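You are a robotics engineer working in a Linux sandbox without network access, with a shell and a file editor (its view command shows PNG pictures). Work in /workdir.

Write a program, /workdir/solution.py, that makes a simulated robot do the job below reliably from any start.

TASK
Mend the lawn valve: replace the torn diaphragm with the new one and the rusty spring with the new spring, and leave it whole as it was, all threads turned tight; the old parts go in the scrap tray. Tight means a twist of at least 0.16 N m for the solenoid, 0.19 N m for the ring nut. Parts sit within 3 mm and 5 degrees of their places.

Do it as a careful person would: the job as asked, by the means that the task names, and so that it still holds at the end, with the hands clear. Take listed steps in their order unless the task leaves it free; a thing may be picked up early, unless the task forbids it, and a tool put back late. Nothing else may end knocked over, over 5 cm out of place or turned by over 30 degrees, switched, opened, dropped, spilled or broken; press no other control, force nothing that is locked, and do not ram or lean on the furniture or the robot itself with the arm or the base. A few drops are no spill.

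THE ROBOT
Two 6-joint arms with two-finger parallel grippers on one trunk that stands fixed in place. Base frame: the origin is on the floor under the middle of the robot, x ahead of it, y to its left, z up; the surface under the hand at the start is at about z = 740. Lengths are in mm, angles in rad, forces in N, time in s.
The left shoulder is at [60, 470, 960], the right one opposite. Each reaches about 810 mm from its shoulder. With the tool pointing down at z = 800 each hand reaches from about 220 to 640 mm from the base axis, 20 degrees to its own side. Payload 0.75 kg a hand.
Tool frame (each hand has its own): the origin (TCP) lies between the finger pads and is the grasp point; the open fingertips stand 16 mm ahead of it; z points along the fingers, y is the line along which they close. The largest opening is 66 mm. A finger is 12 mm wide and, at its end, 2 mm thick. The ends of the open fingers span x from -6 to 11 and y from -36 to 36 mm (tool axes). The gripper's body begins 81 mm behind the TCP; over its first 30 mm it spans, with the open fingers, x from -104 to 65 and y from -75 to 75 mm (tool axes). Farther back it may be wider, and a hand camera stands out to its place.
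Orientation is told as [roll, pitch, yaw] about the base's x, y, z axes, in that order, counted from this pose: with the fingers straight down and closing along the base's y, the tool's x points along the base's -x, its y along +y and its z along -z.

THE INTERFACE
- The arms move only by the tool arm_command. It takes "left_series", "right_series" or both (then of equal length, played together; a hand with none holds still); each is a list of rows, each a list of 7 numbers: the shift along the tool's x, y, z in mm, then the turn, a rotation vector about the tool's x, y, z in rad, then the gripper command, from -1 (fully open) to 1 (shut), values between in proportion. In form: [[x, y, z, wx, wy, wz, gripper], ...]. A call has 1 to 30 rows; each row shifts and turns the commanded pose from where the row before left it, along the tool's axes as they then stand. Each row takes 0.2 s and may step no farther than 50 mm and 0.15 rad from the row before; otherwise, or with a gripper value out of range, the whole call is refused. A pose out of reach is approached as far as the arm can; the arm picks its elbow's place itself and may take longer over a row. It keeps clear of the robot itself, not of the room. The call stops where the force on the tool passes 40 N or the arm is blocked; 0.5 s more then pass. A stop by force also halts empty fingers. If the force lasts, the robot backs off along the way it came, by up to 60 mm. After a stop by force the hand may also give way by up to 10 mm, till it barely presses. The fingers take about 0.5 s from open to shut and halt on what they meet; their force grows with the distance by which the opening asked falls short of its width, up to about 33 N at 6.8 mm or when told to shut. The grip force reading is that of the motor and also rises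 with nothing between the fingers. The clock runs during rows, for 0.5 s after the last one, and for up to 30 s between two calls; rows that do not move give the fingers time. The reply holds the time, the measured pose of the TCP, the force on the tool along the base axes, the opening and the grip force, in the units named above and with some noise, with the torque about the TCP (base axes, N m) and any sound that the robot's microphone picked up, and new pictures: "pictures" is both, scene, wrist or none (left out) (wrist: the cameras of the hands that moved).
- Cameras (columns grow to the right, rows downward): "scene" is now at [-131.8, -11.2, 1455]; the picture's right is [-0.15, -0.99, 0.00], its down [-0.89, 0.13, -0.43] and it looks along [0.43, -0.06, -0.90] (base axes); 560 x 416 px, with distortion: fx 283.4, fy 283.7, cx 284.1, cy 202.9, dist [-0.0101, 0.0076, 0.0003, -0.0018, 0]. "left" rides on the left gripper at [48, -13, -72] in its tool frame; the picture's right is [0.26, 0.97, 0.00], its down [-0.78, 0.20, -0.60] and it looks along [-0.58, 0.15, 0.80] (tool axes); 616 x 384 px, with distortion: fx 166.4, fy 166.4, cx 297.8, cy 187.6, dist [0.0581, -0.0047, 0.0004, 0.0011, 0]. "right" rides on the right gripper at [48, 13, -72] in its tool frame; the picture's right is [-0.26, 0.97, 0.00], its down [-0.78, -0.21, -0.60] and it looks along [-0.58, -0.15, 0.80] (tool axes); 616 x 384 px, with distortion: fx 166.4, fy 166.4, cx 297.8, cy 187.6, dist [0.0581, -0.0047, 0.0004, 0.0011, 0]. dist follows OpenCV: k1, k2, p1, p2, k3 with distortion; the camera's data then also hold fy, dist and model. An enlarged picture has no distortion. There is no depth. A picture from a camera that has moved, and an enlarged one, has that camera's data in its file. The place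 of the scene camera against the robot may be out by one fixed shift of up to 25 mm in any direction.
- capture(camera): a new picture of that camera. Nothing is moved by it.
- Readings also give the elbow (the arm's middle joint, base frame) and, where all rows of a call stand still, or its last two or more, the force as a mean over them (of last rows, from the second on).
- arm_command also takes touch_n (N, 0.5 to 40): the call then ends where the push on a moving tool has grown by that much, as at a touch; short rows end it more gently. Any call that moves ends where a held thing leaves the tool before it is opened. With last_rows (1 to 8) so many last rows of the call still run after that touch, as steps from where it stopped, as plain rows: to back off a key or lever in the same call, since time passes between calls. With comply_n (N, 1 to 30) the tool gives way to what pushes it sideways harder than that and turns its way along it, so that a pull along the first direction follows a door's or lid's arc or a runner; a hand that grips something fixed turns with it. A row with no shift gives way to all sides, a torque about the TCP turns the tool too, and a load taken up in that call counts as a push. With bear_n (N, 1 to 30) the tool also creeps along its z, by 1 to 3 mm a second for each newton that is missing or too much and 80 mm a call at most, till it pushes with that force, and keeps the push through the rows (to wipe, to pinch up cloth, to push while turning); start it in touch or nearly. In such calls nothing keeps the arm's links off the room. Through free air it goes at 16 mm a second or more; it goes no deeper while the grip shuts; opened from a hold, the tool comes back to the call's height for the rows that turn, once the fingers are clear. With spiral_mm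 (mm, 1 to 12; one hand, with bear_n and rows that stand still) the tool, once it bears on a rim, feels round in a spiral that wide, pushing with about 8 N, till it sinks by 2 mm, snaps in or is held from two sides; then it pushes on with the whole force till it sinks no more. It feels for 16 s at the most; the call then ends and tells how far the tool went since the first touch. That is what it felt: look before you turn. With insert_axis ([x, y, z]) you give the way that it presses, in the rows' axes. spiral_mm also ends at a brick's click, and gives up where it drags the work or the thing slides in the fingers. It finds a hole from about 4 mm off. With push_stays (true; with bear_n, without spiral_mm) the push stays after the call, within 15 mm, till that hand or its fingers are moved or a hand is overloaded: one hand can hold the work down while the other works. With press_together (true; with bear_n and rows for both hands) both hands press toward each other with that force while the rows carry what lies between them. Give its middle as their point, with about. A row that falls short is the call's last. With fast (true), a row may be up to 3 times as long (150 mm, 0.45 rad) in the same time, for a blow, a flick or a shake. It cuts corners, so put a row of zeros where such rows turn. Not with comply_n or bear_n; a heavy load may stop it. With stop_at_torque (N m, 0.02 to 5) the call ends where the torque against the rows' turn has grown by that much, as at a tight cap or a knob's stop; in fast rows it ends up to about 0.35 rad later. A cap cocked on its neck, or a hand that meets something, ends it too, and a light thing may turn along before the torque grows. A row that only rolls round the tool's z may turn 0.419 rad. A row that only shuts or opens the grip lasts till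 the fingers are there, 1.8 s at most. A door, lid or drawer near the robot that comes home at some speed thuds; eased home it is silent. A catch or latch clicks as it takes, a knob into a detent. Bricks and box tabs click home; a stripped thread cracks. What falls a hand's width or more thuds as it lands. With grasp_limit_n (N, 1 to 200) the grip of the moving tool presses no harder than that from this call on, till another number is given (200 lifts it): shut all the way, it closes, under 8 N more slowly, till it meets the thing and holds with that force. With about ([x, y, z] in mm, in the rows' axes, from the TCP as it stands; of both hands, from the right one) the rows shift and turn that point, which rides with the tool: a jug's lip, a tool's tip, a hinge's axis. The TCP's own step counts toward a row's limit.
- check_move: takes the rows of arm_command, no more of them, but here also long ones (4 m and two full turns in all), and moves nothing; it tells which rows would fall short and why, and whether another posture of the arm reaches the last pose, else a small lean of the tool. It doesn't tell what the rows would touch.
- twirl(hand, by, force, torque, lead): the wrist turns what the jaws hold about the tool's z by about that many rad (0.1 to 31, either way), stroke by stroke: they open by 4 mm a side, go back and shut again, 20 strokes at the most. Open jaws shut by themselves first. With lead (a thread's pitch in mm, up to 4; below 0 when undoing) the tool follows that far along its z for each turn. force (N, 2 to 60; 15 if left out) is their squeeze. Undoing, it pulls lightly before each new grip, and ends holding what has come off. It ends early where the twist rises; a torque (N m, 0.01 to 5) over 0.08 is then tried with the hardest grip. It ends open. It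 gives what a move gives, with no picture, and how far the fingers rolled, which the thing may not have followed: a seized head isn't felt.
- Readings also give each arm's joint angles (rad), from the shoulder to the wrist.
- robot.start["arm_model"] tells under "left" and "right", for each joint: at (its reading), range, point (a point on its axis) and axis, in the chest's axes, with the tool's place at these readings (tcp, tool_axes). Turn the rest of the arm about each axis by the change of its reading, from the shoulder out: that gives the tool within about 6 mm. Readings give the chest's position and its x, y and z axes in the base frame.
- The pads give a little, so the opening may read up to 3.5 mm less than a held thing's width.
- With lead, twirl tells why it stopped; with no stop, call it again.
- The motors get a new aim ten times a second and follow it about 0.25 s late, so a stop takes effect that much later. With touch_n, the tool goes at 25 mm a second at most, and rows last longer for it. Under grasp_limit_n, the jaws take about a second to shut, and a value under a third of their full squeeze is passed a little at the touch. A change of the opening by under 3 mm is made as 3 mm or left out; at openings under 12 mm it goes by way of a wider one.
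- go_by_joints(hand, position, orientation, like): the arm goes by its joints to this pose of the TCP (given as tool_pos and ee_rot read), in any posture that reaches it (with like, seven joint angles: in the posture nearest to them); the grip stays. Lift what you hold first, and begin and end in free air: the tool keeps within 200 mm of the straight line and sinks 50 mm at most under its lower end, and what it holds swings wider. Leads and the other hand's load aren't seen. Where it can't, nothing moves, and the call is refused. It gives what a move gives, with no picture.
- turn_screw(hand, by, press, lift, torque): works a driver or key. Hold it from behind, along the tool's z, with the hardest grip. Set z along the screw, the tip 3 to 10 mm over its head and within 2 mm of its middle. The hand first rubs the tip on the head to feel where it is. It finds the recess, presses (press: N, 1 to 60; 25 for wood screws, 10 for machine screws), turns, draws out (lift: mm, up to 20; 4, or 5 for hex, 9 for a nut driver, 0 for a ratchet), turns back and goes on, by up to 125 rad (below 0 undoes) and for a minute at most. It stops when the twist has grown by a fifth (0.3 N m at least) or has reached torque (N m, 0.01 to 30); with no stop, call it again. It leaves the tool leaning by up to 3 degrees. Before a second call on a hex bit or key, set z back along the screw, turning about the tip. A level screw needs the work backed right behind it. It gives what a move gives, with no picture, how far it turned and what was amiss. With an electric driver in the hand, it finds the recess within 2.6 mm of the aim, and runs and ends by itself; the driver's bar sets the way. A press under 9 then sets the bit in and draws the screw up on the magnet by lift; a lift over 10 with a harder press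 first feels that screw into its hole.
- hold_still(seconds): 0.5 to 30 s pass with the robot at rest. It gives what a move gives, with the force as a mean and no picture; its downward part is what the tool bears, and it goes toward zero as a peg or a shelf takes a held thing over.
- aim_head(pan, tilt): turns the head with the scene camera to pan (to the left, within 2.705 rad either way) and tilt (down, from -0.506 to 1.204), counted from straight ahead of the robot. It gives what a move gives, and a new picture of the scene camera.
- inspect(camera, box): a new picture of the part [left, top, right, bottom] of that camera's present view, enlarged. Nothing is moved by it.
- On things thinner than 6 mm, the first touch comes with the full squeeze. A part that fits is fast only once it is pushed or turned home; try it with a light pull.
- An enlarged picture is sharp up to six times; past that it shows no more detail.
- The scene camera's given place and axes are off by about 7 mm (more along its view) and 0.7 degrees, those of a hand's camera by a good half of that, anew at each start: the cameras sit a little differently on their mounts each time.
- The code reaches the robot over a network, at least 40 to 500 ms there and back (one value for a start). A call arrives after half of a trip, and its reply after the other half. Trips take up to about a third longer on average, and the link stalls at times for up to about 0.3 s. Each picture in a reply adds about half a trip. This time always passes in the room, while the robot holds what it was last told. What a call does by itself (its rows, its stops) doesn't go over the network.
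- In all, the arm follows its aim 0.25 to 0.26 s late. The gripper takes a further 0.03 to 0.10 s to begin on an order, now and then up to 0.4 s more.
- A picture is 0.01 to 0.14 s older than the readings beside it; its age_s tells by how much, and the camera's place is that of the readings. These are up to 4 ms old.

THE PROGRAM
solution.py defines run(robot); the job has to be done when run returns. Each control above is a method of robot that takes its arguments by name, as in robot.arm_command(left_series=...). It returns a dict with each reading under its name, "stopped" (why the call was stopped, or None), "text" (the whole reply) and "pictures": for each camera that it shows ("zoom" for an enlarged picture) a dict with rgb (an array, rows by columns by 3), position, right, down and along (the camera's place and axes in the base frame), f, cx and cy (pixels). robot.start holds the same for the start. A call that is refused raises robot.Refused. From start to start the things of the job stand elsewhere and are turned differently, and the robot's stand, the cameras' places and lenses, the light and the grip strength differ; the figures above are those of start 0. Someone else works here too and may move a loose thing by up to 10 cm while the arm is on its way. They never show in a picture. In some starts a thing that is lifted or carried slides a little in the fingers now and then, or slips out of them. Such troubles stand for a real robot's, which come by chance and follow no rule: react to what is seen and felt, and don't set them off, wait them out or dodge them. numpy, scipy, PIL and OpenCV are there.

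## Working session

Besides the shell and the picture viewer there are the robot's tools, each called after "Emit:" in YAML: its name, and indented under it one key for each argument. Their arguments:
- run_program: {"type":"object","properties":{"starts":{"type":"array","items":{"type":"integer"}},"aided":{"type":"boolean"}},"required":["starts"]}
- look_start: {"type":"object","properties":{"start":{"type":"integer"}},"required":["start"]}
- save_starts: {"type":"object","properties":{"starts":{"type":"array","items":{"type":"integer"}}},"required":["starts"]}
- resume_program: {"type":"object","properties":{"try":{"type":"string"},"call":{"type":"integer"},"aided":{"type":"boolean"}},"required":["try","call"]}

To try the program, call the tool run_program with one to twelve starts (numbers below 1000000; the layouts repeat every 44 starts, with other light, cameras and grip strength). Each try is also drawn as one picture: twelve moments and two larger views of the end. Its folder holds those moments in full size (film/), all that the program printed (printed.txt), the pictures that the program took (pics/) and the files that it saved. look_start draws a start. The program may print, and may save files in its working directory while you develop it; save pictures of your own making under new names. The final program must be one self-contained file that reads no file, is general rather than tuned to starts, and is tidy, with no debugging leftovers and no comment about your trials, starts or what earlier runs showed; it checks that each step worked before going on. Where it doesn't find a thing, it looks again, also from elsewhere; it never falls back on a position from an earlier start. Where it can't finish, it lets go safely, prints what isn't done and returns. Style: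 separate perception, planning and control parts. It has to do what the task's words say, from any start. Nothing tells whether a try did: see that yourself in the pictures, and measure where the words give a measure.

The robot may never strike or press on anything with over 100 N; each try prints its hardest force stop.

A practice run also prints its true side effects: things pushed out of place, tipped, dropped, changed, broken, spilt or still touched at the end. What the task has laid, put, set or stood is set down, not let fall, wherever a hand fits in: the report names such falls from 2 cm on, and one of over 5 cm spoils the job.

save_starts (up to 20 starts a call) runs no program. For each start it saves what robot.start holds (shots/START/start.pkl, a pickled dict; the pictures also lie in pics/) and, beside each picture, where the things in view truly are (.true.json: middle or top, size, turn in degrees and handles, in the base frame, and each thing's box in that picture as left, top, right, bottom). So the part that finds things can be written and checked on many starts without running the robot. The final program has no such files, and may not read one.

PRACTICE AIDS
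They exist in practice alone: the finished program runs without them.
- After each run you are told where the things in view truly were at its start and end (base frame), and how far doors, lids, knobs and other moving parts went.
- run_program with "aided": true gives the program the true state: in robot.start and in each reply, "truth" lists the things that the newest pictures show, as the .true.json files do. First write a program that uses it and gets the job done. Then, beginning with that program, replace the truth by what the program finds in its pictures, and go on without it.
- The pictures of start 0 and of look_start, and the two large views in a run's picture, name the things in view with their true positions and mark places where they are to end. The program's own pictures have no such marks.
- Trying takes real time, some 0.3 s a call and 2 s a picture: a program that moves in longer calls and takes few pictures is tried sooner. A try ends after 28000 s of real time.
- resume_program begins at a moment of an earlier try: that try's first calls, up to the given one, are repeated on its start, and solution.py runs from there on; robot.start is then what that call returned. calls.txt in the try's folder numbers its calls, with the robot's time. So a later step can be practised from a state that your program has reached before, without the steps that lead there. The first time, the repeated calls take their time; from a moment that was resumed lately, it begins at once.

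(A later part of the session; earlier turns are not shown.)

View /workdir/view/check_067.png

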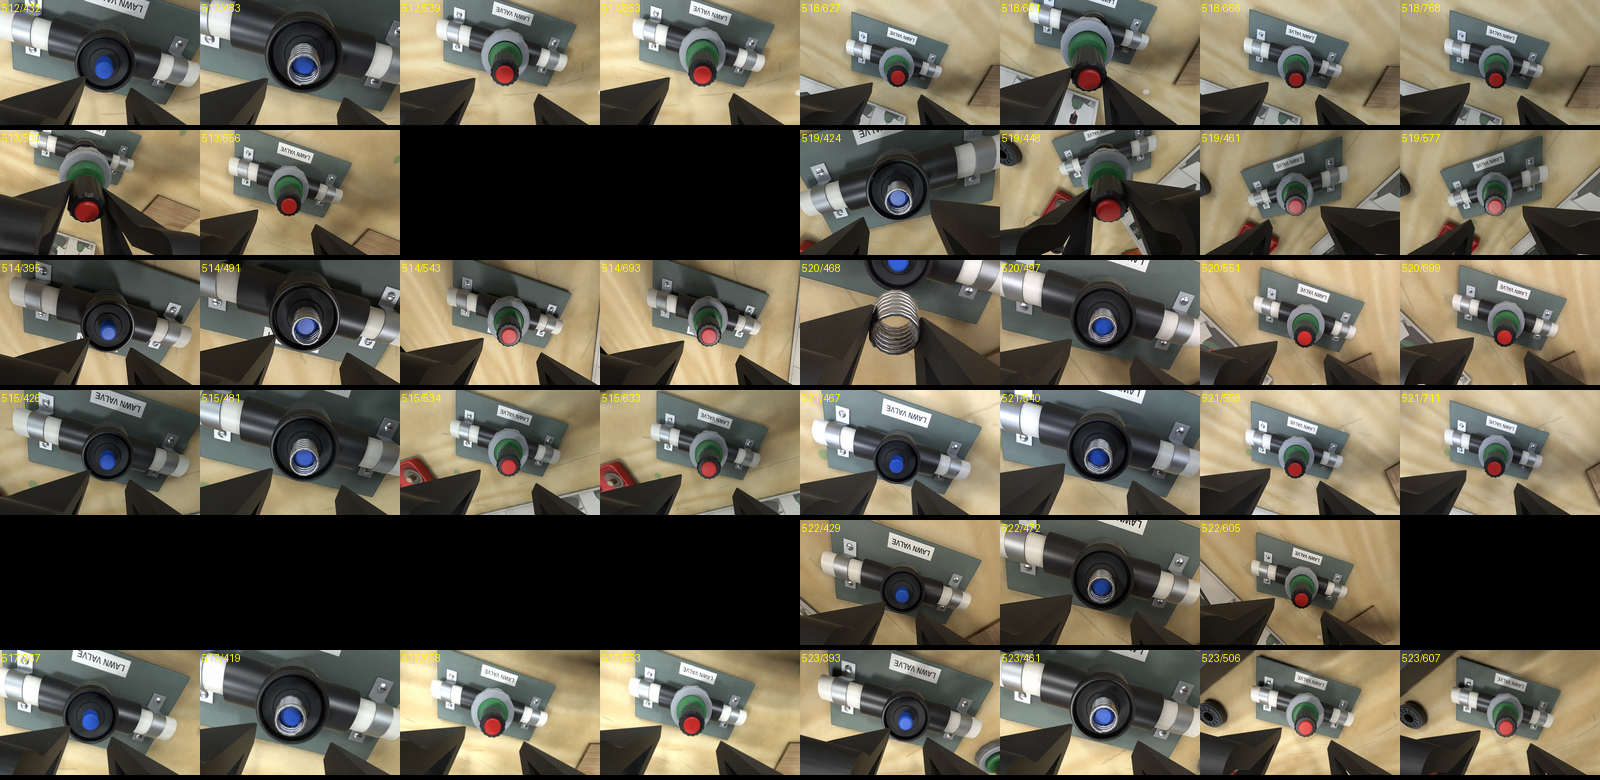

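```bash
cd /workdir && cat src/g_job.py
```

```text
# ======================================================================== control: the job

NOMINAL_BENCH = 740.0
TRAVEL_HEIGHT = 190.0
ON_AXIS = PAD * [0, 0, 1]
# The twist to be read at the wrist (N m): well over what is asked, since the reading includes the joint's friction.
NUT_TORQUE = 0.6
SOLENOID_TORQUE = 0.4
SOLENOID_HOME = 0.5     # more than its thread's drag takes, so that it is on its seat


class Job:
    def __init__(self, robot):
        self.link = Link(robot)
        self.head = Head(self.link)
        self.hands = [Hand(self.link, side) for side in ('left', 'right')]
        self.out = list(self.hands)       # the hands that are over the bench
        self.bench = self.worker = None

    @property
    def level(self):
        return self.bench.level if self.bench else NOMINAL_BENCH

    def other(self, hand):
        return self.hands[hand is self.hands[0]]

    def holder(self):
        return next((hand for hand in self.hands if hand.hold), None)

    # ---- getting about

    def rise(self, hand):
        here = hand.pose()
        if here.p[2] < self.level + TRAVEL_HEIGHT - 15:
            hand.move(Pose(at_height(here.p, self.level + TRAVEL_HEIGHT), here.R))

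    def go_home(self, hand):
        if hand in self.out:
            self.rise(hand)
            hand.move(hand.down(np.array([300, hand.shoulder[1], self.level + 260])), step=42)
            self.out.remove(hand)

    def travel(self, hand, tool, height=TRAVEL_HEIGHT):
        """Go over everything on the bench to above a pose."""
        self.go_home(self.other(hand))
        self.out = [hand]
        self.rise(hand)
        if not hand.hold:
            hand.rebase()
        hand.move(Pose(at_height(tool.p, self.level + height), tool.R), step=30 if hand.hold else 42)

    def travel_toward(self, hand, place, height):
        """Go as near to above a place as the hand gets pointing down."""
        distance = np.clip(apart(place, hand.shoulder), 230, 555)
        self.travel(hand, hand.down(hand.shoulder + distance * heading(hand.bearing(place))), height)

    # ---- looking for things

    def look_round(self, hand, place):
        self.travel_toward(hand, place, 230)
        for view in hand.look_about():
            yield hand, [view]

    def lookouts(self, near=None):
        """Cameras, each with its pictures, from one viewpoint after another: near a place, from the head, then all over."""
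        if near is not None:
            hand = min(self.hands, key=lambda h: apart(near, h.shoulder) - 100 * (h in self.out))
            yield from self.look_round(hand, near)
        for hand in self.hands:
            self.go_home(hand)
        self.head.aim(0, 0.95)
        yield self.head, [self.head.look(corners([390, y, self.level], [240, 200, 0])) for y in (20, 400, -360)]
        for hand, side in zip(self.hands, (1, -1)):
            for x, y in ((250, 300), (270, 80), (450, 250), (330, 500)):
                yield from self.look_round(hand, np.array([x, y * side, 0]))

    def locate(self, part):
        """Make sure that it is known where a part is."""
        bench, near = self.bench, self.bench.hints.get(part)
        if part in bench.places or part in bench.inside or self.holder():
            return
        if near is not None and apart(near, bench.valve.p) < 90 and self.find_in_valve(part):
            return
        for eye, views in self.lookouts(near):
            for place in [p for p in patches(views, part, self.level) if not bench.is_taken(p, part)][:3 * len(views)]:
                if self.find_at(eye, part, Pose(place)):
                    return
        bench.mistaken.clear()
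        raise Lost(f'the {part.name} is nowhere to be seen')

    def find_at(self, eye, part, guess):
        view = eye.look(corners(middle_of(part, guess), part.radius + 22))
        found = fit_part([view], part, guess, 18)
        pose = grounded(view, part, found.pose, self.level)
        if is_convincing(view, part, found) and not self.bench.is_taken(middle_of(part, pose), part):
            self.bench.places[part] = pose
        return part in self.bench.places

    def find_in_valve(self, part):
        """Look into the valve from two sides for a part that sits in its seat or lies awry on the valve."""
        hand = self.worker
        hand.opening = part.opening
        if hand not in self.out or apart(hand.pose().p, self.bench.valve.p) > 15:
            self.over_valve(part)
        hand.move(hover(self.at_valve(part, part.seat + 5), part), step=15)
        self.recheck_valve()
        seat = self.bench.in_valve(part.seat)
        views = self.two_looks(hand, part, seat, -np.copysign(1.6, hand.aim[5]))
        found = fit_in_valve(views, part, seat)
        if found.share < 0.5 or not has_look(views[0], part, found.pose, True):
            return False
        if is_seated(part, found.pose, seat):
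            self.bench.inside.append(part)
        else:
            self.bench.places[part] = found.pose
        return True

    def find_tray(self):
        for _, views in self.lookouts(self.bench.tray and self.bench.tray.p):
            for view in views:
                for tray in oblongs(view, red, TRAY, self.level):
                    if view.sees(tray.at(corners(0, TRAY * [1, 1, 0]))).mean() > 0.7:
                        self.bench.tray = tray
                        return
        raise Trouble('the scrap tray is nowhere to be seen')

    def find_valve(self):
        for eye, views in self.lookouts(self.bench.valve.p):
            for guess in [guess for view in views for guess in oblongs(view, grey, PLATE, self.level)[:2]]:
                if apart(guess.p, self.bench.valve.p) < 220:
                    found = fit_plate(eye.look(guess.at(corners(0, PLATE + 20))), guess, 20)
                    if found.share > 0.6:
                        self.bench.valve = found.pose
                        return
        raise Trouble('the valve is nowhere to be seen')

    # ---- getting its bearings

    def whole_valve_from(self, eye, guesses):
        for guess in guesses:
            found = fit_whole_valve(eye.look(guess.at(corners(UP * 30, PLATE + [35, 35, 25]))), guess)
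            if found.share > 0.65 and found.pose.tilt < 0.2:
                return found.pose
        return None

    def valve_in_scene(self):
        for pan, tilt in ((0, 0.95), (0, 0.7), (0.4, 0.95), (-0.4, 0.95)):
            valve = self.whole_valve_from(self.head, oblongs(self.head.aim(pan, tilt), grey, PLATE, self.level)[:3])
            if valve:
                return valve
        raise Trouble('the valve is nowhere to be seen')

    def introduce(self, hand, guess):
        """Let a hand find its camera's mount from its fingers, and its tilt from the valve. Returns the valve as it sees it."""
        self.travel_toward(hand, guess.p, 230)
        calibrated = False
        for angle in (0, 0.8, -0.8, 1.6, -1.6):
            hand.roll_to(angle)
            calibrated = calibrated or hand.calibrate()
            valve = calibrated and (self.whole_valve_from(hand, [guess])
                                    or self.whole_valve_from(hand, oblongs(hand.look(), grey, PLATE, self.level)[:2]))
            if valve:
                seen = hand.pose().inverse() @ valve
                hand.level_by(valve.axis)
                return upright(hand.pose() @ seen)
        raise Trouble(f'the {hand.side} hand cannot make out ' + ('the valve' if calibrated else 'its fingers'))

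    def get_bearings(self):
        for hand in self.hands:
            self.go_home(hand)
        in_scene = guess = self.valve_in_scene()
        self.bench = None
        for hand in sorted(self.hands, key=lambda h: apart(h.shoulder, in_scene.p)):
            valve = self.introduce(hand, upright(guess))
            self.bench = self.bench or Bench(valve)
            guess = self.bench.valve
            hand.shift = hand.shift + guess.p - valve.p
            views = list(hand.look_about())
            hand.gains = white_balance(views, guess.p)
            for view in views:
                view.balance(hand.gains)
                self.bench.note_bare(view)
        self.head.shift = self.head.shift + guess.p - in_scene.p
        self.head.gains = white_balance([self.head.view_of(self.head.picture)], guess.p)
        left, right = (apart(hand.shoulder, guess.p) for hand in self.hands)
        self.worker = self.hands[bool(left > UPRIGHT_REACH and right < left)]
        return True

    def sight_worker(self):
        """Refine the working hand's tilt and camera from two pictures of the valve taken half a turn apart."""
        hand, bench = self.worker, self.bench
        self.over_valve(BONNET)
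        hand.move(self.at_valve(BONNET, VALVE_HEIGHT + 24 - BONNET.pinch, ON_AXIS))
        angle = np.clip(hand.aim[5] % np.pi, 0.45, 2.7)
        views = []
        for roll in sorted((angle, angle - np.pi), key=lambda a: abs(a - hand.aim[5])):
            hand.roll_to(roll)
            views.append(hand.look(bench.valve.at(np.vstack([corners(0, PLATE + 8), UP * (VALVE_HEIGHT + 25)]))))
        plates = [fit_freely(view, plate_shape, bench.valve) for view in views]
        if min(plate.share for plate in plates) < 0.6:
            raise Trouble('the valve is not where it was')
        seen = views[0].tool.inverse() @ Pose((plates[0].pose.p + plates[1].pose.p) / 2, plates[0].pose.R)
        hand.level_by(plates[0].pose.axis + plates[1].pose.axis)
        views = [hand.place_view(view) for view in views]
        cap = fit(views, cap_shape, upright(views[0].tool @ seen), (4, 2, 0.8), 10, 1e-4)
        places = [fit_plate(view, cap.pose, 4).pose.p for view in views]
        middle = np.mean(places, 0)
        if cap.share < 0.6 or apart(middle, cap.pose.p) > 4:
            raise Trouble('the solenoid is not where it belongs')
        hand.sight_in(np.mean([view.tool.local(p) for view, p in zip(views, places)], 0),
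                      np.mean([view.tool.local(middle) for view in views], 0))
        bench.valve = Pose(middle, cap.pose.R)

    def draw_near(self):
        """Slide the valve a little toward the working arm where that would have to stretch for it."""
        hand = self.worker
        self.sight_worker()
        short = -hand.spare_reach(self.at_valve(NUT, NUT.seat, ON_AXIS))
        if short > -5:
            self.grip_to_turn(NUT, 0.0)
            before = hand.pose().at(ON_AXIS)
            hand.draw(-heading(hand.bearing(before)) * min(short + 20, 36), ON_AXIS)
            self.bench.valve = self.bench.valve.shifted((hand.pose().at(ON_AXIS) - before) * [1, 1, 0])
            hand.grip(OPEN)
            self.sight_worker()
        return True

    def take_stock(self):
        self.find_tray()
        for part in SPARES:
            self.locate(part)
        return True

    # ---- at the valve

    def at_valve(self, part, height, pad=PAD):
        """The working hand's pose with the part, held or to be gripped, upright at this height on the valve's axis."""
        hand, valve = self.worker, self.bench.in_valve(height)
        if hand.hold:
            return Pose(valve.p, valve.R @ turn(UP * across_pipe(hand, valve))) @ hand.hold.pose.inverse()
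        return gripping(part, valve, across_pipe(hand, valve), pad=pad)

    def see_valve(self, reach=5):
        """Look at the valve's plate from where the working hand is; tells whether it is still about there."""
        hand = self.worker
        view = hand.look(self.bench.valve.at(corners(0, PLATE + reach + 4)))
        if hand.hold:
            view.blockers += hulls_of(hand.hold.part, view.tool @ hand.hold.pose)
        found = fit_plate(view, self.bench.valve, reach)
        if found.share > 0.6:
            self.bench.valve = found.pose
        return found.share > 0.6

    def recheck_valve(self):
        if not self.see_valve():
            raise Trouble('the valve is not where it was')

    def over_valve(self, part):
        for _ in range(3):
            self.travel(self.worker, self.at_valve(part, 0))
            if self.see_valve(10):
                return
            self.find_valve()
        raise Trouble('the valve cannot be made out from above')

    def close_in(self, part, angle=None):
        """Bring the open fingers round a part that sits in the valve; one that is to be turned, with the wrist at an angle.

        The empty hand only turns above the part, where the fingers cannot catch on its ribs."""
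        hand, pad, clear = self.worker, PAD if angle is None else ON_AXIS, part.height - part.pinch + 9
        if hand.opening == 0:
            hand.grip(part.opening)
            hand.move(hand.pose().shifted(UP * (clear + 11)), step=15)
            hand.roll_to(hand.joints_for(self.at_valve(part, part.seat, pad))[5])
        else:
            hand.opening = part.opening
            self.over_valve(part)
            hand.move(self.at_valve(part, part.seat + clear + 11, pad))
        self.recheck_valve()
        tool = self.at_valve(part, part.seat, pad)
        if angle is not None:
            tool = tool @ rolled(hand.joints_for(tool)[5] - angle)
            hand.roll_to(angle)
        hand.settle(tool.shifted(UP * clear), 1.0, 2.5, pad)
        hand.settle(tool, 0.9, 1.7, pad)

    def squeeze(self, hand, part, force=None):
        if abs(hand.grip(0, force or part.force) - part.width) > 3.5:
            width = hand.width
            hand.grip(part.opening)
            raise Trouble(f'the fingers closed to {width:.0f} mm, not on the {part.name}')

    def take_out(self, part):
        hand, bench = self.worker, self.bench
        self.close_in(part)
        bench.forget(part, bench.valve.p)
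        self.squeeze(hand, part)
        self.note_hold(hand, part, bench.in_valve(part.seat))
        here = hand.pose()
        for rise in np.arange(10, part.entry - part.seat + 20, 10):
            hand.move(here.shifted(UP * rise), step=12)
            if hand.pose().p[2] - here.p[2] < rise - 14:
                hand.move(here, step=12)
                self.let_go(hand)
                bench.forget(part, bench.valve.p)
                bench.undone -= 4 * (part is BONNET)
                raise Trouble(f'the {part.name} does not come out')
        self.rise(hand)
        self.check_hold(hand)

    def grip_to_turn(self, part, angle):
        self.close_in(part, angle)
        self.squeeze(self.worker, part)

    def turn_nut(self, action, *arguments, **options):
        """Let the hand that grips the nut do a turning action, and count how far it turns."""
        before = self.worker.joints()[5]
        result = action(*arguments, **options)
        self.bench.undone += self.worker.joints()[5] - before
        return result

    def unscrew_nut(self):
        hand, bench = self.worker, self.bench
        while bench.undone < NUT_THREAD + 1.5:
            self.grip_to_turn(bench.nut, -hand.ROLL_END)
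            if not self.turn_nut(hand.roll, -2 * hand.ROLL_END, may_stop=True, stop_at_torque=0.8):
                raise Trouble('the ring nut sticks')
< truncated lines 330-341 >
...at_valve(part, part.entry + 16), step=20)
            self.recheck_valve()
            foot, aside = hand.hold.pose.p, offset * heading(hand.pose().yaw)
            hand.settle(self.at_valve(part, part.entry + 4).shifted(aside), 0.6, 2.0, foot)
            if hand.lower(self.at_valve(part, part.seat - 1).shifted(aside), foot, steer=7) < 5:
                self.let_go(hand)
                self.bench.forget(part, self.bench.valve.p)
                return
            hand.move(self.at_valve(part, part.entry + 10), step=8)
        self.put_aside(hand, hand)
        raise Trouble(f'the {part.name} does not go in')

    # ---- picking up and setting down

    def note_hold(self, hand, part, pose):
        """The fingers have closed on a part that had this pose, and so have centred and straightened it between them."""
        local = hand.pose().inverse() @ pose
        axis, pinch = unit(local.axis * [1, 0, 1]), local.at(UP * part.pinch) * [1, 0, 1]
        if axis[2] > 0 and part in SPRINGS:
            axis, pinch = -axis, local.at(UP * (part.height - part.pinch)) * [1, 0, 1]
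        self.bench.forget(part, pose.p)
        hand.hold = Hold(part, Pose(pinch - axis * part.pinch, np.column_stack([np.cross([0, 1, 0], axis), [0, 1, 0], axis])))

    def check_hold(self, hand):
        part, held = hand.hold
        view = hand.look((hand.pose() @ held).at(corners(UP * part.height / 2, [part.radius + 5] * 2 + [part.height / 2 + 5])))
        found = fit_held(view, part, held, hand.width)
        if found.share > 0.5:
            hand.hold = Hold(part, found.pose)

    def two_looks(self, hand, part, pose, roll):
        box = corners(middle_of(part, pose), [part.radius + 18] * 2 + [part.height / 2 + 8])
        views = [hand.look(box)]
        if roll:
            hand.roll(-roll)
            views.append(hand.look(box))
        return views

    def best_grasp(self, hand, part, options):
        self.go_home(self.other(hand))
        for _, tool in options[:30]:
            if hand.can_take(Pose(at_height(tool.p, self.level + TRAVEL_HEIGHT), tool.R), hover(tool, part), tool):
                return tool
        return None

    def side_look(self, hand, part, tool):
        """A roll from which the hand, over a grasp, gets a second view of the part."""
        above, room = hover(tool, part), Room(self.bench, part)
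        for roll in (1.6, -1.6, 0.9, -0.9):
            aside = above @ rolled(roll)
            if (abs(hand.joints_for(above)[5] - roll) < hand.ROLL_END
                    and np.isfinite(room.crowding(aside))
                    and not DECK.hides((aside @ hand.mount).p, corners(tool.at(PAD), 0.6 * part.radius)).any()
                    and hand.can_take(above, aside)):
                return roll
        return 0

    def pick(self, part, liked):
        """Pick up a loose part, with the liked hand unless the other holds it much better.

        Where the part turns out to lie otherwise than was thought, only its place is put right. The bounds for that widen
        with each time, since what then still differs is the hand's own error, which changes with its posture."""
        bench, pose = self.bench, self.bench.places[part]
        options = {hand: grasps(hand, bench, part, pose) for hand in self.hands}
        able = sorted((hand for hand in self.hands if options[hand]),
                      key=lambda hand: options[hand][0][0] + (hand is not liked) * (1.2 if liked is self.worker else 9))
        hand, tool = next(((h, t) for h in able for t in [self.best_grasp(h, part, options[h])] if t), (None, None))
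        bench.forget(part, pose.p)
        if not tool:
            raise Trouble(f'neither hand can get at the {part.name}')
        hand.opening = part.opening
        if hand not in self.out or apart(hand.pose().p, hover(tool, part).p) > 40:
            self.travel(hand, hover(tool, part))
        roll = self.side_look(hand, part, tool)
        hand.move(hover(tool, part) @ rolled(roll), step=20)
        views = self.two_looks(hand, part, pose, roll)
        in_valve = apart(middle_of(part, pose), bench.valve.p) < 15
        found = fit_in_valve(views, part, pose) if in_valve else fit_part(views, part, pose, 26)
        if found.share < 0.5 or not has_look(views[0], part, found.pose, True):
            bench.mistaken.append((part, pose.p))
            return
        shift = middle_of(part, found.pose) - middle_of(part, pose)
        axis = found.pose.axis * (np.sign(found.pose.axis @ pose.axis) if part in SPRINGS else 1)
        if max(norm(shift) / 6, angle_between(axis, pose.axis) / 0.12) > max(1, 0.75 * bench.revised[part]):
            bench.places[part] = found.pose
            bench.revised[part] += 1
            return
        bench.revised[part] = 0
        tool = Pose(middle_of(part, found.pose), swing(pose.axis, axis)) @ tool.shifted(-middle_of(part, pose))
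        hand.settle(tool.shifted(-tool.axis * (part.height - part.pinch + 9)), 1.5, 2.5)
        hand.settle(tool, 0.8, 1.3)
        self.squeeze(hand, part)
        self.note_hold(hand, part, found.pose)
        hand.move(lifted(hand.pose(), part), step=12)
        self.rise(hand)
        self.check_hold(hand)

    def take(self, part, liked):
        if part in self.bench.inside:
            self.take_out(part)
        else:
            self.pick(part, liked)

    def let_go(self, hand):
        part, held = hand.hold
        self.bench.places[part], self.bench.facing[part], hand.hold = hand.pose() @ held, hand.pose().yaw, None
        hand.grip(part.opening)
        hand.move(hand.pose().shifted(UP * (part.height - part.pinch + 12)), step=12)

    def release_for(self, hand, place):
        self.go_home(self.other(hand))
        for tool in releases(hand, self.bench, place)[:12]:
            if hand.can_take(Pose(at_height(tool.p, self.level + TRAVEL_HEIGHT), tool.R), tool):
                return tool
        return None

    def set_down(self, hand, places, doubt):
        """Set the held part down at the first of the places that the hand gets at.

        It feels for the ground up to doubt mm under where that should be."""
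        part = hand.hold.part
        self.rise(hand)
        place, tool = next(((p, t) for p in places for t in [self.release_for(hand, p)] if t), (None, None))
        if not tool:
            raise Trouble(f'there is no place in reach for the {part.name}')
        self.bench.spoilt.append(place)
        resting = tool @ hand.hold.pose
        self.travel(hand, tool)
        hand.move(tool.shifted(UP * 35))
        self.check_hold(hand)
        tool, foot = resting @ hand.hold.pose.inverse(), hand.hold.pose.p
        hand.settle(tool.shifted(UP * 11), 3, 2.5, foot)
        if all(hand.lower(tool.shifted(-UP * doubt), foot) > doubt + leeway for leeway in (5, 8 + 2 * len(self.bench.spoilt))):
            raise Trouble(f'something is in the way of the {part.name}')
        self.let_go(hand)
        self.bench.places[part] = Pose(at_height(self.bench.places[part].p, resting.p[2]), resting.R)
        self.bench.spoilt.pop()

    def put_aside(self, hand, fetcher):
        part = hand.hold.part
        places = free_places(self.bench, part, hand, fetcher, self.other(hand))[:8]
        if part is NEW_SPRING and is_crosswise(hand.hold):
            places.sort(key=lambda place: np.round(regrip_cost(fetcher, self.bench, part, place)))
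        self.set_down(hand, places, 9)

    def put_in_tray(self, hand):
        part = hand.hold.part
        self.find_tray()
        self.set_down(hand, tray_places(self.bench, hand), 3)
        self.look_again(hand, part)

    def look_again(self, hand, part):
        """See whether a part and the tray are where they are thought to be."""
        pose = self.bench.places[part]
        self.find_tray()
        self.bench.forget(part, pose.p)
        if hand in self.out:
            self.find_at(hand, part, pose)

    # ---- the steps: each does the next thing that is needed, and tells whether it is complete

    def open_valve(self):
        self.locate(BONNET)
        place = self.bench.places.get(BONNET)
        if place and apart(place.p, self.bench.valve.p) > 75:
            return True
        if self.holder():
            self.put_aside(self.holder(), self.worker)
        elif BONNET in self.bench.inside and self.bench.undone < NUT_THREAD + 1.5:
            self.unscrew_nut()
        else:
            self.take(BONNET, self.worker)
        return False

    def scrap(self, part):
        self.locate(part)
        place, hand = self.bench.places.get(part), self.holder()
        if place and self.bench.in_tray(middle_of(part, place), 0.8 * part.radius):
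            return True
        nearest = min(self.hands, key=lambda h: apart(h.shoulder, self.bench.tray.p))
        if not hand:
            self.take(part, nearest)
        elif hand is nearest:
            self.put_in_tray(hand)
        else:
            self.put_aside(hand, nearest)
        return False

    def put_in(self, part):
        self.locate(part)
        hand = self.holder()
        if part in self.bench.inside:
            self.bench.undone = NUT_THREAD
            return True
        if not hand:
            self.take(part, self.worker)
        elif hand is self.worker and is_straight(hand.hold):
            self.insert(part)
        else:
            self.put_aside(hand, self.worker)
        return False

    def screw_down_nut(self):
        hand, bench, tight = self.worker, self.bench, False
        while not tight and bench.undone > -9:
            self.grip_to_turn(bench.nut, hand.ROLL_END)
            hand.move(hand.pose().shifted(-UP * 3), step=10)
            easy = min(bench.undone - 1.2, hand.aim[5] + hand.ROLL_END)
            free = easy <= 0 or self.turn_nut(hand.roll, easy, 0.3, may_stop=True, stop_at_torque=0.25)
            if not free or hand.aim[5] > 0.1 - hand.ROLL_END:
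                tight = self.turn_nut(hand.screw_home, NUT_TORQUE, 0.025)
        hand.grip(OPEN)
        self.rise(hand)
        if not tight:
            bench.undone = NUT_THREAD
            raise Trouble('the ring nut does not take its thread')
        if bench.undone > 3:
            self.unscrew_nut()
            bench.undone = NUT_THREAD
            raise Trouble('the ring nut binds before it is down')
        return True

    def seat_nut_anew(self):
        hand = self.worker
        self.grip_to_turn(NUT, 0.0)
        self.turn_nut(hand.roll, -2.0, may_stop=True, stop_at_torque=1.0)
        hand.grip(OPEN)
        self.rise(hand)
        self.screw_down_nut()

    def tighten_solenoid(self):
        """The solenoid takes a twist only while the nut clamps the bonnet, which otherwise turns along with it."""
        hand = self.worker
        for start, end in ((1.0, 0.75), (1.0, 0.75), (hand.ROLL_END, -hand.ROLL_END)):
            self.grip_to_turn(BONNET, start)
            tight = hand.screw_home(SOLENOID_TORQUE, 0.007, end)
            if tight:
                hand.twist_to(SOLENOID_HOME, 0.005, 30)
            hand.grip(BONNET.opening)
            self.rise(hand)
            if tight:
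                return True
            self.seat_nut_anew()
        raise Trouble('the solenoid does not get tight')

    def check_valve(self):
        self.bench.forget(BONNET, self.bench.valve.p)
        self.find_in_valve(BONNET)
        if BONNET not in self.bench.inside:
            raise Trouble('the bonnet is not seen to sit right')
        return True

    def clear_hands(self):
        for hand in self.hands:
            self.go_home(hand)
        return True

    def steps(self):
        return [
            ('find the valve', self.get_bearings),
            ('find the spares and the scrap tray', self.take_stock),
            ('bring the valve within easy reach', self.draw_near),
            ('take off the ring nut and the bonnet', self.open_valve),
            ('scrap the rusty spring', self.scrap, OLD_SPRING),
            ('scrap the torn diaphragm', self.scrap, OLD_DIAPHRAGM),
            ('put in the new diaphragm', self.put_in, NEW_DIAPHRAGM),
            ('put in the new spring', self.put_in, NEW_SPRING),
            ('put the bonnet back', self.put_in, BONNET),
            ('screw the ring nut tight', self.screw_down_nut),
            ('turn the solenoid tight', self.tighten_solenoid),
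            ('check the closed valve', self.check_valve),
            ('take the hands away', self.clear_hands),
        ]

    # ---- when things go wrong

    def back_off(self):
        for hand in list(self.out):
            if not hand.hold and hand.opening == 0:
                hand.grip(min(hand.width + 16, OPEN))
            self.rise(hand)
            hand.rebase()

    def see_through(self, step, *arguments):
        """Repeat a step till it is complete, backing off after each trouble."""
        troubles, shaken = [], False
        for _ in range(32):
            try:
                if shaken:
                    self.back_off()
                shaken = False
                if step(*arguments):
                    return
            except (Trouble, self.link.robot.Refused) as trouble:
                if isinstance(trouble, Blocked):
                    self.bench.blocked.append(trouble.tool)
                if isinstance(trouble, Slip):
                    self.bench.forget(trouble.part, trouble.tool.p)
                    self.bench.facing[trouble.part] = trouble.tool.yaw
                troubles, shaken = troubles + [trouble], True
                if len(troubles) > 4 or sum(isinstance(t, Lost) for t in troubles) > 1:
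                    raise
                print(f'Trying again: {trouble}.')
        raise Trouble('it does not come to an end')

    def give_up(self):
        """Set down what is held, where there is room for it, and take the hands away."""
        for action in (self.back_off, self.empty_hands, self.empty_hands, self.back_off, self.clear_hands):
            with suppress(Trouble, self.link.robot.Refused):
                action()

    def empty_hands(self):
        if self.holder():
            self.put_aside(self.holder(), self.holder())

    def do_all(self):
        """Work through the steps; returns those that are not done. A lost old part does not hold up the mending."""
        steps, not_done = self.steps(), []
        for number, (name, step, *arguments) in enumerate(steps):
            try:
                self.see_through(step, *arguments)
            except (Trouble, self.link.robot.Refused) as trouble:
                not_done.append(f'{name} ({trouble})')
                if not (isinstance(trouble, Lost) and step == self.scrap):
                    self.give_up()
                    return not_done + [later for later, *_ in steps[number + 1:-1]]
        return not_done


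def run(robot):
    not_done = Job(robot).do_all()
    print('Not done: ' + '; '.join(not_done) + '.' if not_done else 'The valve is mended and the old parts are in the scrap tray.')
```

Emit:
run_program:
  starts: [500,501,502,503,504,505,506,507,508,509,510,511]

```text
start 500: the program ran to its end; ended at 805 s after 643 calls; force stops 0; side effects: none; picture: runs/069_start500/film.png
truly, at the start (base frame, mm): lawn valve body middle [462.0, 34.0, 775.0], turned -116.0 degrees; new diaphragm middle [542.0, 377.0, 750.0], turned -16.0 degrees; new spring middle [309.0, 251.0, 760.0], turned 14.0 degrees; valve bonnet middle [462.0, 34.0, 823.0], turned -116.0 degrees; solenoid middle [462.0, 34.0, 856.0], turned -116.0 degrees; ring nut middle [462.0, 34.0, 810.0], turned -116.0 degrees; scrap top [343.0, -279.0, 744.0], turned -83.0 degrees; diffuser middle [310.0, -150.0, 752.0], turned -79.0 degrees; valve spares board middle [389.0, 296.0, 744.0], turned -113.0 degrees; scrap tray middle [343.0, -279.0, 754.0], turned -83.0 degrees
truly, at the end (base frame, mm): lawn valve body middle [440.0, 56.0, 775.0], turned -116.0 degrees; new spring middle [441.0, 56.0, 815.0], turned 27.0 degrees; valve bonnet middle [441.0, 56.0, 823.0], turned -110.0 degrees; solenoid middle [441.0, 56.0, 856.0], turned -110.0 degrees; ring nut middle [440.0, 56.0, 810.0], turned -4.0 degrees; torn diaphragm middle [336.0, -246.0, 754.0], turned -167.0 degrees; rusty spring middle [346.0, -306.0, 755.0], turned 173.0 degrees; scrap top [347.0, -275.0, 744.0], turned -84.0 degrees; scrap tray middle [347.0, -275.0, 754.0], turned -84.0 degrees; diffuser middle [510.0, -470.0, 752.0], turned -4.0 degrees; valve spares board middle [389.0, 296.0, 744.0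], turned -113.0 degrees; carbon mini cartridge middle [630.0, -510.0, 783.0], turned 10.0 degrees; diffuser middle [310.0, -150.0, 752.0], turned -79.0 degrees
The valve is mended and the old parts are in the scrap tray.

start 501: the program ran to its end; ended at 780 s after 623 calls; force stops 0; side effects: none; picture: runs/069_start501/film.png
truly, at the start (base frame, mm): lawn valve body middle [485.0, 79.0, 775.0], turned -97.0 degrees; new diaphragm middle [231.0, 251.0, 758.0], turned 74.0 degrees; new spring middle [301.0, 88.0, 751.0], turned 171.0 degrees; valve bonnet middle [485.0, 79.0, 823.0], turned -97.0 degrees; solenoid middle [485.0, 79.0, 856.0], turned -97.0 degrees; ring nut middle [485.0, 79.0, 810.0], turned -97.0 degrees; scrap top [638.0, -253.0, 744.0], turned -33.0 degrees; valve spares board middle [215.0, 202.0, 744.0], turned -31.0 degrees; diffuser middle [537.0, -170.0, 752.0], turned -34.0 degrees
truly, at the end (base frame, mm): lawn valve body middle [485.0, 79.0, 775.0], turned -97.0 degrees; new diaphragm middle [485.0, 79.0, 809.0], turned -103.0 degrees; valve bonnet middle [485.0, 79.0, 823.0], turned -104.0 degrees; solenoid middle [485.0, 79.0, 856.0], turned -104.0 degrees; ring nut middle [485.0, 79.0, 810.0], turned -2.0 degrees; torn diaphragm middle [639.0, -283.0, 754.0], turned 177.0 degrees; rusty spring middle [583.0, -251.0, 755.0], turned 85.0 degrees; scrap top [624.0, -258.0, 744.0], turned -34.0 degrees; orange plug middle [453.0, 613.0, 755.0], turned -94.0 degrees; orange plug middle [479.0, 638.0, 755.0], turned -11.0 degrees; orange lead middle [537.0, 554.0, 752.0]; green plug middle [502.0, 661.0, 755.0], turned -48.0 degrees; valve spares board middle [216.0, 202.0, 744.0], turned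 -31.0 degrees; green plug middle [527.0, 686.0, 755.0], turned 44.0 degrees; green lead middle [585.0, 603.0, 752.0]; second lead board middle [573.0, 615.0, 744.0], turned -45.0 degrees
Trying again: something is in the way of the right hand.
Trying again: something is in the way of the right hand.
The valve is mended and the old parts are in the scrap tray.

start 502: the program ran to its end; ended at 889 s after 719 calls; force stops 0; side effects: none; picture: runs/069_start502/film.png
truly, at the start (base frame, mm): lawn valve body middle [488.0, 102.0, 775.0], turned -81.0 degrees; new diaphragm middle [241.0, 330.0, 755.0], turned -96.0 degrees; new spring middle [505.0, 338.0, 751.0], turned -38.0 degrees; valve bonnet middle [488.0, 102.0, 823.0], turned -81.0 degrees; solenoid middle [488.0, 102.0, 856.0], turned -81.0 degrees; ring nut middle [488.0, 102.0, 810.0], turned -81.0 degrees; scrap top [387.0, -218.0, 744.0], turned -52.0 degrees; diffuser middle [260.0, -50.0, 752.0], turned -79.0 degrees; scrap tray middle [387.0, -218.0, 754.0], turned -52.0 degrees; diffuser middle [460.0, -370.0, 752.0], turned -4.0 degrees; valve spares board middle [351.0, 365.0, 744.0], turned -122.0 degrees; carbon mini cartridge middle [580.0, -410.0, 783.0], turned 10.0 degrees
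truly, at the end (base frame, mm): lawn valve body middle [483.0, 105.0, 775.0], turned -82.0 degrees; new diaphragm middle [483.0, 105.0, 809.0], turned 150.0 degrees; valve bonnet middle [483.0, 105.0, 823.0], turned -88.0 degrees; solenoid middle [483.0, 105.0, 856.0], turned -89.0 degrees; ring nut middle [483.0, 105.0, 810.0], turned 35.0 degrees; torn diaphragm middle [378.0, -193.0, 753.0], turned -110.0 degrees; rusty spring middle [383.0, -227.0, 755.0], turned -156.0 degrees; scrap top [384.0, -219.0, 744.0], turned -52.0 degrees; valve spares board middle [351.0, 365.0, 744.0], turned -122.0 degrees; diffuser middle [460.0, -370.0, 752.0], turned -4.0 degrees; carbon mini cartridge middle [580.0, -410.0, 783.0], turned 10.0 degrees; scrap tray middle [384.0, -219.0, 754.0], turned -52.0 degrees
Trying again: the bonnet slipped out of the fingers.
Trying again: the left arm was stopped: stopped in row 1 (left hand): the held thing left the tool; the commanded pose is now the measured one.
The valve is mended and the old parts are in the scrap tray.

start 503: the program ran to its end; ended at 831 s after 595 calls; force stops 0; side effects: none; picture: runs/069_start503/film.png
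truly, at the start (base frame, mm): lawn valve body middle [382.0, 22.0, 775.0], turned -61.0 degrees; new diaphragm middle [437.0, 318.0, 750.0], turned 82.0 degrees; new spring middle [254.0, 238.0, 760.0], turned -151.0 degrees; valve bonnet middle [382.0, 22.0, 823.0], turned -61.0 degrees; solenoid middle [382.0, 22.0, 856.0], turned -61.0 degrees; ring nut middle [382.0, 22.0, 810.0], turned -61.0 degrees; scrap top [367.0, -333.0, 744.0], turned -68.0 degrees; diffuser middle [210.0, -150.0, 752.0], turned -79.0 degrees; scrap tray middle [367.0, -333.0, 754.0], turned -68.0 degrees; valve spares board middle [291.0, 304.0, 744.0], turned -98.0 degrees; leaflet middle [645.0, -27.0, 873.0], turned -89.0 degrees; diffuser middle [410.0, -470.0, 752.0], turned -4.0 degrees
truly, at the end (base frame, mm): lawn valve body middle [382.0, 23.0, 775.0], turned -61.0 degrees; new spring middle [382.0, 22.0, 815.0], turned -63.0 degrees; valve bonnet middle [382.0, 22.0, 823.0], turned -62.0 degrees; solenoid middle [382.0, 22.0, 856.0], turned -62.0 degrees; ring nut middle [382.0, 23.0, 810.0], turned 56.0 degrees; torn diaphragm middle [363.0, -301.0, 754.0], turned -160.0 degrees; rusty spring middle [361.0, -335.0, 755.0], turned 174.0 degrees; scrap top [366.0, -330.0, 744.0], turned -68.0 degrees; diffuser middle [410.0, -470.0, 752.0], turned -4.0 degrees; scrap tray middle [366.0, -330.0, 754.0], turned -68.0 degrees; valve spares board middle [291.0, 304.0, 744.0], turned -98.0 degrees; carbon mini cartridge middle [530.0, -510.0, 783.0], turned 10.0 degrees; diffuser middle [210.0, -150.0, 752.0], turned -79.0 degrees
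The valve is mended and the old parts are in the scrap tray.

start 504: the program ran to its end; ended at 755 s after 566 calls; force stops 0; side effects: none; picture: runs/069_start504/film.png
truly, at the start (base frame, mm): lawn valve body middle [375.0, 76.0, 775.0], turned -54.0 degrees; new diaphragm middle [288.0, 427.0, 758.0], turned -143.0 degrees; new spring middle [379.0, 388.0, 751.0], turned 33.0 degrees; valve bonnet middle [375.0, 76.0, 823.0], turned -54.0 degrees; solenoid middle [375.0, 76.0, 856.0], turned -54.0 degrees; ring nut middle [375.0, 76.0, 810.0], turned -54.0 degrees; scrap top [354.0, -221.0, 744.0], turned -56.0 degrees; diffuser middle [210.0, -50.0, 752.0], turned -79.0 degrees; scrap tray middle [354.0, -221.0, 754.0], turned -56.0 degrees; leaflet middle [643.0, 107.0, 873.0], turned -79.0 degrees; valve spares board middle [242.0, 394.0, 744.0], turned -82.0 degrees; diffuser middle [410.0, -370.0, 752.0], turned -4.0 degrees
truly, at the end (base frame, mm): lawn valve body middle [375.0, 76.0, 775.0], turned -55.0 degrees; new diaphragm middle [376.0, 76.0, 809.0], turned -100.0 degrees; valve bonnet middle [375.0, 76.0, 823.0], turned -51.0 degrees; solenoid middle [375.0, 76.0, 856.0], turned -51.0 degrees; ring nut middle [375.0, 76.0, 810.0], turned 56.0 degrees; torn diaphragm middle [328.0, -197.0, 753.0], turned 159.0 degrees; rusty spring middle [371.0, -245.0, 755.0], turned 172.0 degrees; scrap top [358.0, -219.0, 744.0], turned -56.0 degrees; valve spares board middle [242.0, 394.0, 744.0], turned -82.0 degrees; diffuser middle [410.0, -370.0, 752.0], turned -4.0 degrees; carbon mini cartridge middle [530.0, -410.0, 783.0], turned 10.0 degrees; scrap tray middle [358.0, -219.0, 754.0], turned -56.0 degrees
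The valve is mended and the old parts are in the scrap tray.

start 505: the program ran to its end; ended at 616 s after 564 calls; force stops 0; side effects: none; picture: runs/069_start505/film.png
truly, at the start (base frame, mm): lawn valve body middle [482.0, 200.0, 775.0], turned -72.0 degrees; new diaphragm middle [445.0, 387.0, 758.0], turned -66.0 degrees; new spring middle [531.0, 444.0, 760.0], turned -28.0 degrees; valve bonnet middle [482.0, 200.0, 823.0], turned -72.0 degrees; solenoid middle [482.0, 200.0, 856.0], turned -72.0 degrees; ring nut middle [482.0, 200.0, 810.0], turned -72.0 degrees; scrap top [423.0, -154.0, 744.0], turned -58.0 degrees; diffuser middle [360.0, 0.0, 752.0], turned -79.0 degrees; scrap tray middle [423.0, -154.0, 754.0], turned -58.0 degrees; valve spares board middle [505.0, 462.0, 744.0], turned -96.0 degrees
truly, at the end (base frame, mm): lawn valve body middle [482.0, 200.0, 775.0], turned -72.0 degrees; new diaphragm middle [482.0, 200.0, 809.0], turned -32.0 degrees; valve bonnet middle [482.0, 200.0, 823.0], turned -70.0 degrees; solenoid middle [482.0, 200.0, 856.0], turned -70.0 degrees; ring nut middle [482.0, 200.0, 810.0], turned 51.0 degrees; torn diaphragm middle [398.0, -130.0, 754.0], turned -148.0 degrees; rusty spring middle [438.0, -182.0, 755.0], turned -147.0 degrees; scrap top [424.0, -152.0, 744.0], turned -58.0 degrees; valve spares board middle [505.0, 462.0, 744.0], turned -96.0 degrees; diffuser middle [560.0, -320.0, 752.0], turned -4.0 degrees; scrap tray middle [424.0, -152.0, 754.0], turned -58.0 degrees; carbon mini cartridge middle [680.0, -360.0, 783.0], turned 10.0 degrees
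The valve is mended and the old parts are in the scrap tray.

start 506: the program ran to its end; ended at 794 s after 698 calls; force stops 0; side effects: none; picture: runs/069_start506/film.png
truly, at the start (base frame, mm): lawn valve body middle [418.0, 20.0, 775.0], turned -105.0 degrees; new diaphragm middle [301.0, 282.0, 750.0], turned 56.0 degrees; new spring middle [474.0, 300.0, 760.0], turned 100.0 degrees; valve bonnet middle [418.0, 20.0, 823.0], turned -105.0 degrees; solenoid middle [418.0, 20.0, 856.0], turned -105.0 degrees; ring nut middle [418.0, 20.0, 810.0], turned -105.0 degrees; scrap top [471.0, -256.0, 744.0], turned -117.0 degrees; diffuser middle [310.0, -150.0, 752.0], turned -79.0 degrees; scrap tray middle [471.0, -256.0, 754.0], turned -117.0 degrees; valve spares board middle [448.0, 296.0, 744.0], turned -85.0 degrees
truly, at the end (base frame, mm): lawn valve body middle [418.0, 20.0, 775.0], turned -105.0 degrees; new diaphragm middle [418.0, 20.0, 809.0], turned 75.0 degrees; new spring middle [418.0, 21.0, 815.0], turned 113.0 degrees; valve bonnet middle [418.0, 21.0, 823.0], turned -119.0 degrees; solenoid middle [418.0, 21.0, 856.0], turned -119.0 degrees; ring nut middle [418.0, 20.0, 810.0], turned 3.0 degrees; torn diaphragm middle [481.0, -222.0, 754.0], turned 141.0 degrees; rusty spring middle [450.0, -277.0, 755.0], turned 166.0 degrees; scrap top [474.0, -254.0, 744.0], turned -117.0 degrees; diffuser middle [510.0, -470.0, 752.0], turned -4.0 degrees; valve spares board middle [448.0, 296.0, 744.0], turned -85.0 degrees; scrap tray middle [474.0, -254.0, 754.0], turned -117.0 degrees; carbon mini cartridge middle [630.0, -510.0, 783.0], turned 10.0 degrees; diffuser middle [310.0, -150.0, 752.0], turned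 -79.0 degrees
The valve is mended and the old parts are in the scrap tray.

start 507: the program ran to its end; ended at 667 s after 605 calls; force stops 0; side effects: none; picture: runs/069_start507/film.png
truly, at the start (base frame, mm): lawn valve body middle [430.0, -32.0, 775.0], turned -89.0 degrees; new diaphragm middle [436.0, 312.0, 758.0], turned -171.0 degrees; new spring middle [338.0, 324.0, 751.0], turned -89.0 degrees; valve bonnet middle [430.0, -32.0, 823.0], turned -89.0 degrees; solenoid middle [430.0, -32.0, 856.0], turned -89.0 degrees; ring nut middle [430.0, -32.0, 810.0], turned -89.0 degrees; scrap top [361.0, -345.0, 744.0], turned -57.0 degrees; diffuser middle [310.0, -150.0, 752.0], turned -79.0 degrees; scrap tray middle [361.0, -345.0, 754.0], turned -57.0 degrees; valve spares board middle [459.0, 328.0, 744.0], turned -86.0 degrees; diffuser middle [510.0, -470.0, 752.0], turned -4.0 degrees
truly, at the end (base frame, mm): lawn valve body middle [430.0, -32.0, 775.0], turned -89.0 degrees; new spring middle [431.0, -33.0, 815.0], turned 168.0 degrees; valve bonnet middle [431.0, -32.0, 823.0], turned -89.0 degrees; solenoid middle [431.0, -32.0, 856.0], turned -89.0 degrees; ring nut middle [430.0, -32.0, 810.0], turned 29.0 degrees; torn diaphragm middle [369.0, -378.0, 754.0], turned -77.0 degrees; rusty spring middle [338.0, -324.0, 755.0], turned -61.0 degrees; scrap top [361.0, -345.0, 744.0], turned -57.0 degrees; scrap tray middle [361.0, -345.0, 754.0], turned -57.0 degrees; diffuser middle [510.0, -470.0, 752.0], turned -4.0 degrees; valve spares board middle [459.0, 328.0, 744.0], turned -86.0 degrees; carbon mini cartridge middle [630.0, -510.0, 783.0], turned 10.0 degrees; diffuser middle [310.0, -150.0, 752.0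], turned -79.0 degrees
The valve is mended and the old parts are in the scrap tray.

start 508: the program ran to its end; ended at 754 s after 690 calls; force stops 0; side effects: none; picture: runs/069_start508/film.png
truly, at the start (base frame, mm): lawn valve body middle [450.0, 124.0, 775.0], turned -79.0 degrees; new diaphragm middle [437.0, 350.0, 758.0], turned 46.0 degrees; new spring middle [539.0, 323.0, 750.0], turned -123.0 degrees; valve bonnet middle [450.0, 124.0, 823.0], turned -79.0 degrees; solenoid middle [450.0, 124.0, 856.0], turned -79.0 degrees; ring nut middle [450.0, 124.0, 810.0], turned -79.0 degrees; scrap top [479.0, -247.0, 744.0], turned -117.0 degrees; diffuser middle [310.0, -100.0, 752.0], turned -79.0 degrees; scrap tray middle [479.0, -247.0, 754.0], turned -117.0 degrees; valve spares board middle [459.0, 359.0, 744.0], turned -125.0 degrees
truly, at the end (base frame, mm): lawn valve body middle [450.0, 123.0, 775.0], turned -79.0 degrees; valve bonnet middle [450.0, 123.0, 823.0], turned -78.0 degrees; solenoid middle [450.0, 123.0, 856.0], turned -78.0 degrees; ring nut middle [450.0, 123.0, 810.0], turned 46.0 degrees; torn diaphragm middle [485.0, -212.0, 754.0], turned -152.0 degrees; rusty spring middle [464.0, -270.0, 755.0], turned -175.0 degrees; scrap top [484.0, -243.0, 744.0], turned -117.0 degrees; valve spares board middle [459.0, 359.0, 744.0], turned -125.0 degrees; diffuser middle [510.0, -420.0, 752.0], turned -4.0 degrees; scrap tray middle [484.0, -243.0, 754.0], turned -117.0 degrees; carbon mini cartridge middle [630.0, -460.0, 783.0], turned 10.0 degrees; diffuser middle [310.0, -100.0, 752.0], turned -79.0 degrees
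The valve is mended and the old parts are in the scrap tray.

start 509: the program ran to its end; ended at 698 s after 595 calls; force stops 0; side effects: none; picture: runs/069_start509/film.png
truly, at the start (base frame, mm): lawn valve body middle [424.0, 84.0, 775.0], turned -143.0 degrees; new diaphragm middle [435.0, 243.0, 750.0], turned -5.0 degrees; new spring middle [285.0, 248.0, 751.0], turned 56.0 degrees; valve bonnet middle [424.0, 84.0, 823.0], turned -143.0 degrees; solenoid middle [424.0, 84.0, 856.0], turned -143.0 degrees; ring nut middle [424.0, 84.0, 810.0], turned -143.0 degrees; scrap top [430.0, -255.0, 744.0], turned -70.0 degrees; diffuser middle [260.0, -100.0, 752.0], turned -79.0 degrees; scrap tray middle [430.0, -255.0, 754.0], turned -70.0 degrees; valve spares board middle [349.0, 423.0, 744.0], turned -102.0 degrees; diffuser middle [460.0, -420.0, 752.0], turned -4.0 degrees
truly, at the end (base frame, mm): lawn valve body middle [424.0, 83.0, 775.0], turned -143.0 degrees; new diaphragm middle [424.0, 83.0, 809.0], turned -17.0 degrees; new spring middle [424.0, 83.0, 815.0], turned 51.0 degrees; valve bonnet middle [424.0, 84.0, 823.0], turned -152.0 degrees; solenoid middle [424.0, 84.0, 856.0], turned -152.0 degrees; ring nut middle [424.0, 83.0, 810.0], turned -26.0 degrees; torn diaphragm middle [415.0, -228.0, 754.0], turned 146.0 degrees; rusty spring middle [436.0, -289.0, 755.0], turned 164.0 degrees; scrap top [433.0, -253.0, 744.0], turned -70.0 degrees; valve spares board middle [349.0, 423.0, 744.0], turned -102.0 degrees; diffuser middle [460.0, -420.0, 752.0], turned -4.0 degrees; carbon mini cartridge middle [580.0, -460.0, 783.0], turned 10.0 degrees; scrap tray middle [433.0, -253.0, 754.0], turned -70.0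 degrees; diffuser middle [260.0, -100.0, 752.0], turned -79.0 degrees
The valve is mended and the old parts are in the scrap tray.

start 510: the program ran to its end; ended at 719 s after 559 calls; force stops 0; side effects: none; picture: runs/069_start510/film.png
truly, at the start (base frame, mm): lawn valve body middle [357.0, -49.0, 775.0], turned -153.0 degrees; new diaphragm middle [317.0, 274.0, 758.0], turned -38.0 degrees; new spring middle [392.0, 217.0, 760.0], turned -34.0 degrees; valve bonnet middle [357.0, -49.0, 823.0], turned -153.0 degrees; solenoid middle [357.0, -49.0, 856.0], turned -153.0 degrees; ring nut middle [357.0, -49.0, 810.0], turned -153.0 degrees; scrap top [346.0, -392.0, 744.0], turned -90.0 degrees; scrap tray middle [346.0, -392.0, 754.0], turned -90.0 degrees; diffuser middle [260.0, -200.0, 752.0], turned -79.0 degrees; valve spares board middle [355.0, 252.0, 744.0], turned -90.0 degrees; diffuser middle [460.0, -520.0, 752.0], turned -4.0 degrees; leaflet middle [690.0, -109.0, 873.0], turned -88.0 degrees; carbon mini cartridge middle [580.0, -560.0, 783.0], turned 10.0 degrees
truly, at the end (base frame, mm): lawn valve body middle [356.0, -49.0, 775.0], turned -153.0 degrees; new diaphragm middle [356.0, -49.0, 809.0], turned -77.0 degrees; valve bonnet middle [356.0, -49.0, 823.0], turned -154.0 degrees; solenoid middle [356.0, -49.0, 856.0], turned -154.0 degrees; ring nut middle [356.0, -49.0, 810.0], turned -41.0 degrees; torn diaphragm middle [334.0, -361.0, 754.0], turned 112.0 degrees; rusty spring middle [335.0, -424.0, 755.0], turned 109.0 degrees; scrap top [346.0, -392.0, 744.0], turned -90.0 degrees; scrap tray middle [346.0, -392.0, 754.0], turned -90.0 degrees; diffuser middle [460.0, -520.0, 752.0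], turned -4.0 degrees; valve spares board middle [355.0, 252.0, 744.0], turned -90.0 degrees; diffuser middle [260.0, -200.0, 752.0], turned -79.0 degrees; carbon mini cartridge middle [580.0, -560.0, 783.0], turned 10.0 degrees
The valve is mended and the old parts are in the scrap tray.

start 511: the program ran to its end; ended at 945 s after 637 calls; force stops 0; side effects: none; picture: runs/069_start511/film.png
truly, at the start (base frame, mm): lawn valve body middle [434.0, -55.0, 775.0], turned -125.0 degrees; new diaphragm middle [304.0, 343.0, 758.0], turned -121.0 degrees; new spring middle [490.0, 211.0, 751.0], turned -29.0 degrees; valve bonnet middle [434.0, -55.0, 823.0], turned -125.0 degrees; solenoid middle [434.0, -55.0, 856.0], turned -125.0 degrees; ring nut middle [434.0, -55.0, 810.0], turned -125.0 degrees; scrap top [372.0, -290.0, 744.0], turned -94.0 degrees; diffuser middle [260.0, -200.0, 752.0], turned -79.0 degrees; valve spares board middle [348.0, 289.0, 744.0], turned -64.0 degrees; scrap tray middle [372.0, -290.0, 754.0], turned -94.0 degrees; leaflet middle [702.0, -75.0, 873.0], turned -89.0 degrees; diffuser middle [460.0, -520.0, 752.0], turned -4.0 degrees
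truly, at the end (base frame, mm): lawn valve body middle [434.0, -55.0, 775.0], turned -125.0 degrees; new diaphragm middle [433.0, -56.0, 809.0], turned 78.0 degrees; valve bonnet middle [434.0, -55.0, 823.0], turned -124.0 degrees; solenoid middle [434.0, -55.0, 856.0], turned -124.0 degrees; ring nut middle [434.0, -55.0, 810.0], turned 1.0 degrees; torn diaphragm middle [357.0, -256.0, 754.0], turned -60.0 degrees; rusty spring middle [363.0, -325.0, 755.0], turned -60.0 degrees; scrap top [373.0, -290.0, 744.0], turned -94.0 degrees; diffuser middle [460.0, -520.0, 752.0], turned -4.0 degrees; valve spares board middle [348.0, 289.0, 744.0], turned -64.0 degrees; scrap tray middle [373.0, -290.0, 754.0], turned -94.0 degrees; diffuser middle [260.0, -200.0, 752.0], turned -79.0 degrees; carbon mini cartridge middle [580.0, -560.0, 783.0], turned 10.0 degrees
Trying again: the right hand did not get within [ 1.1  2.3 -0.5] mm of its place.
The valve is mended and the old parts are in the scrap tray.
```

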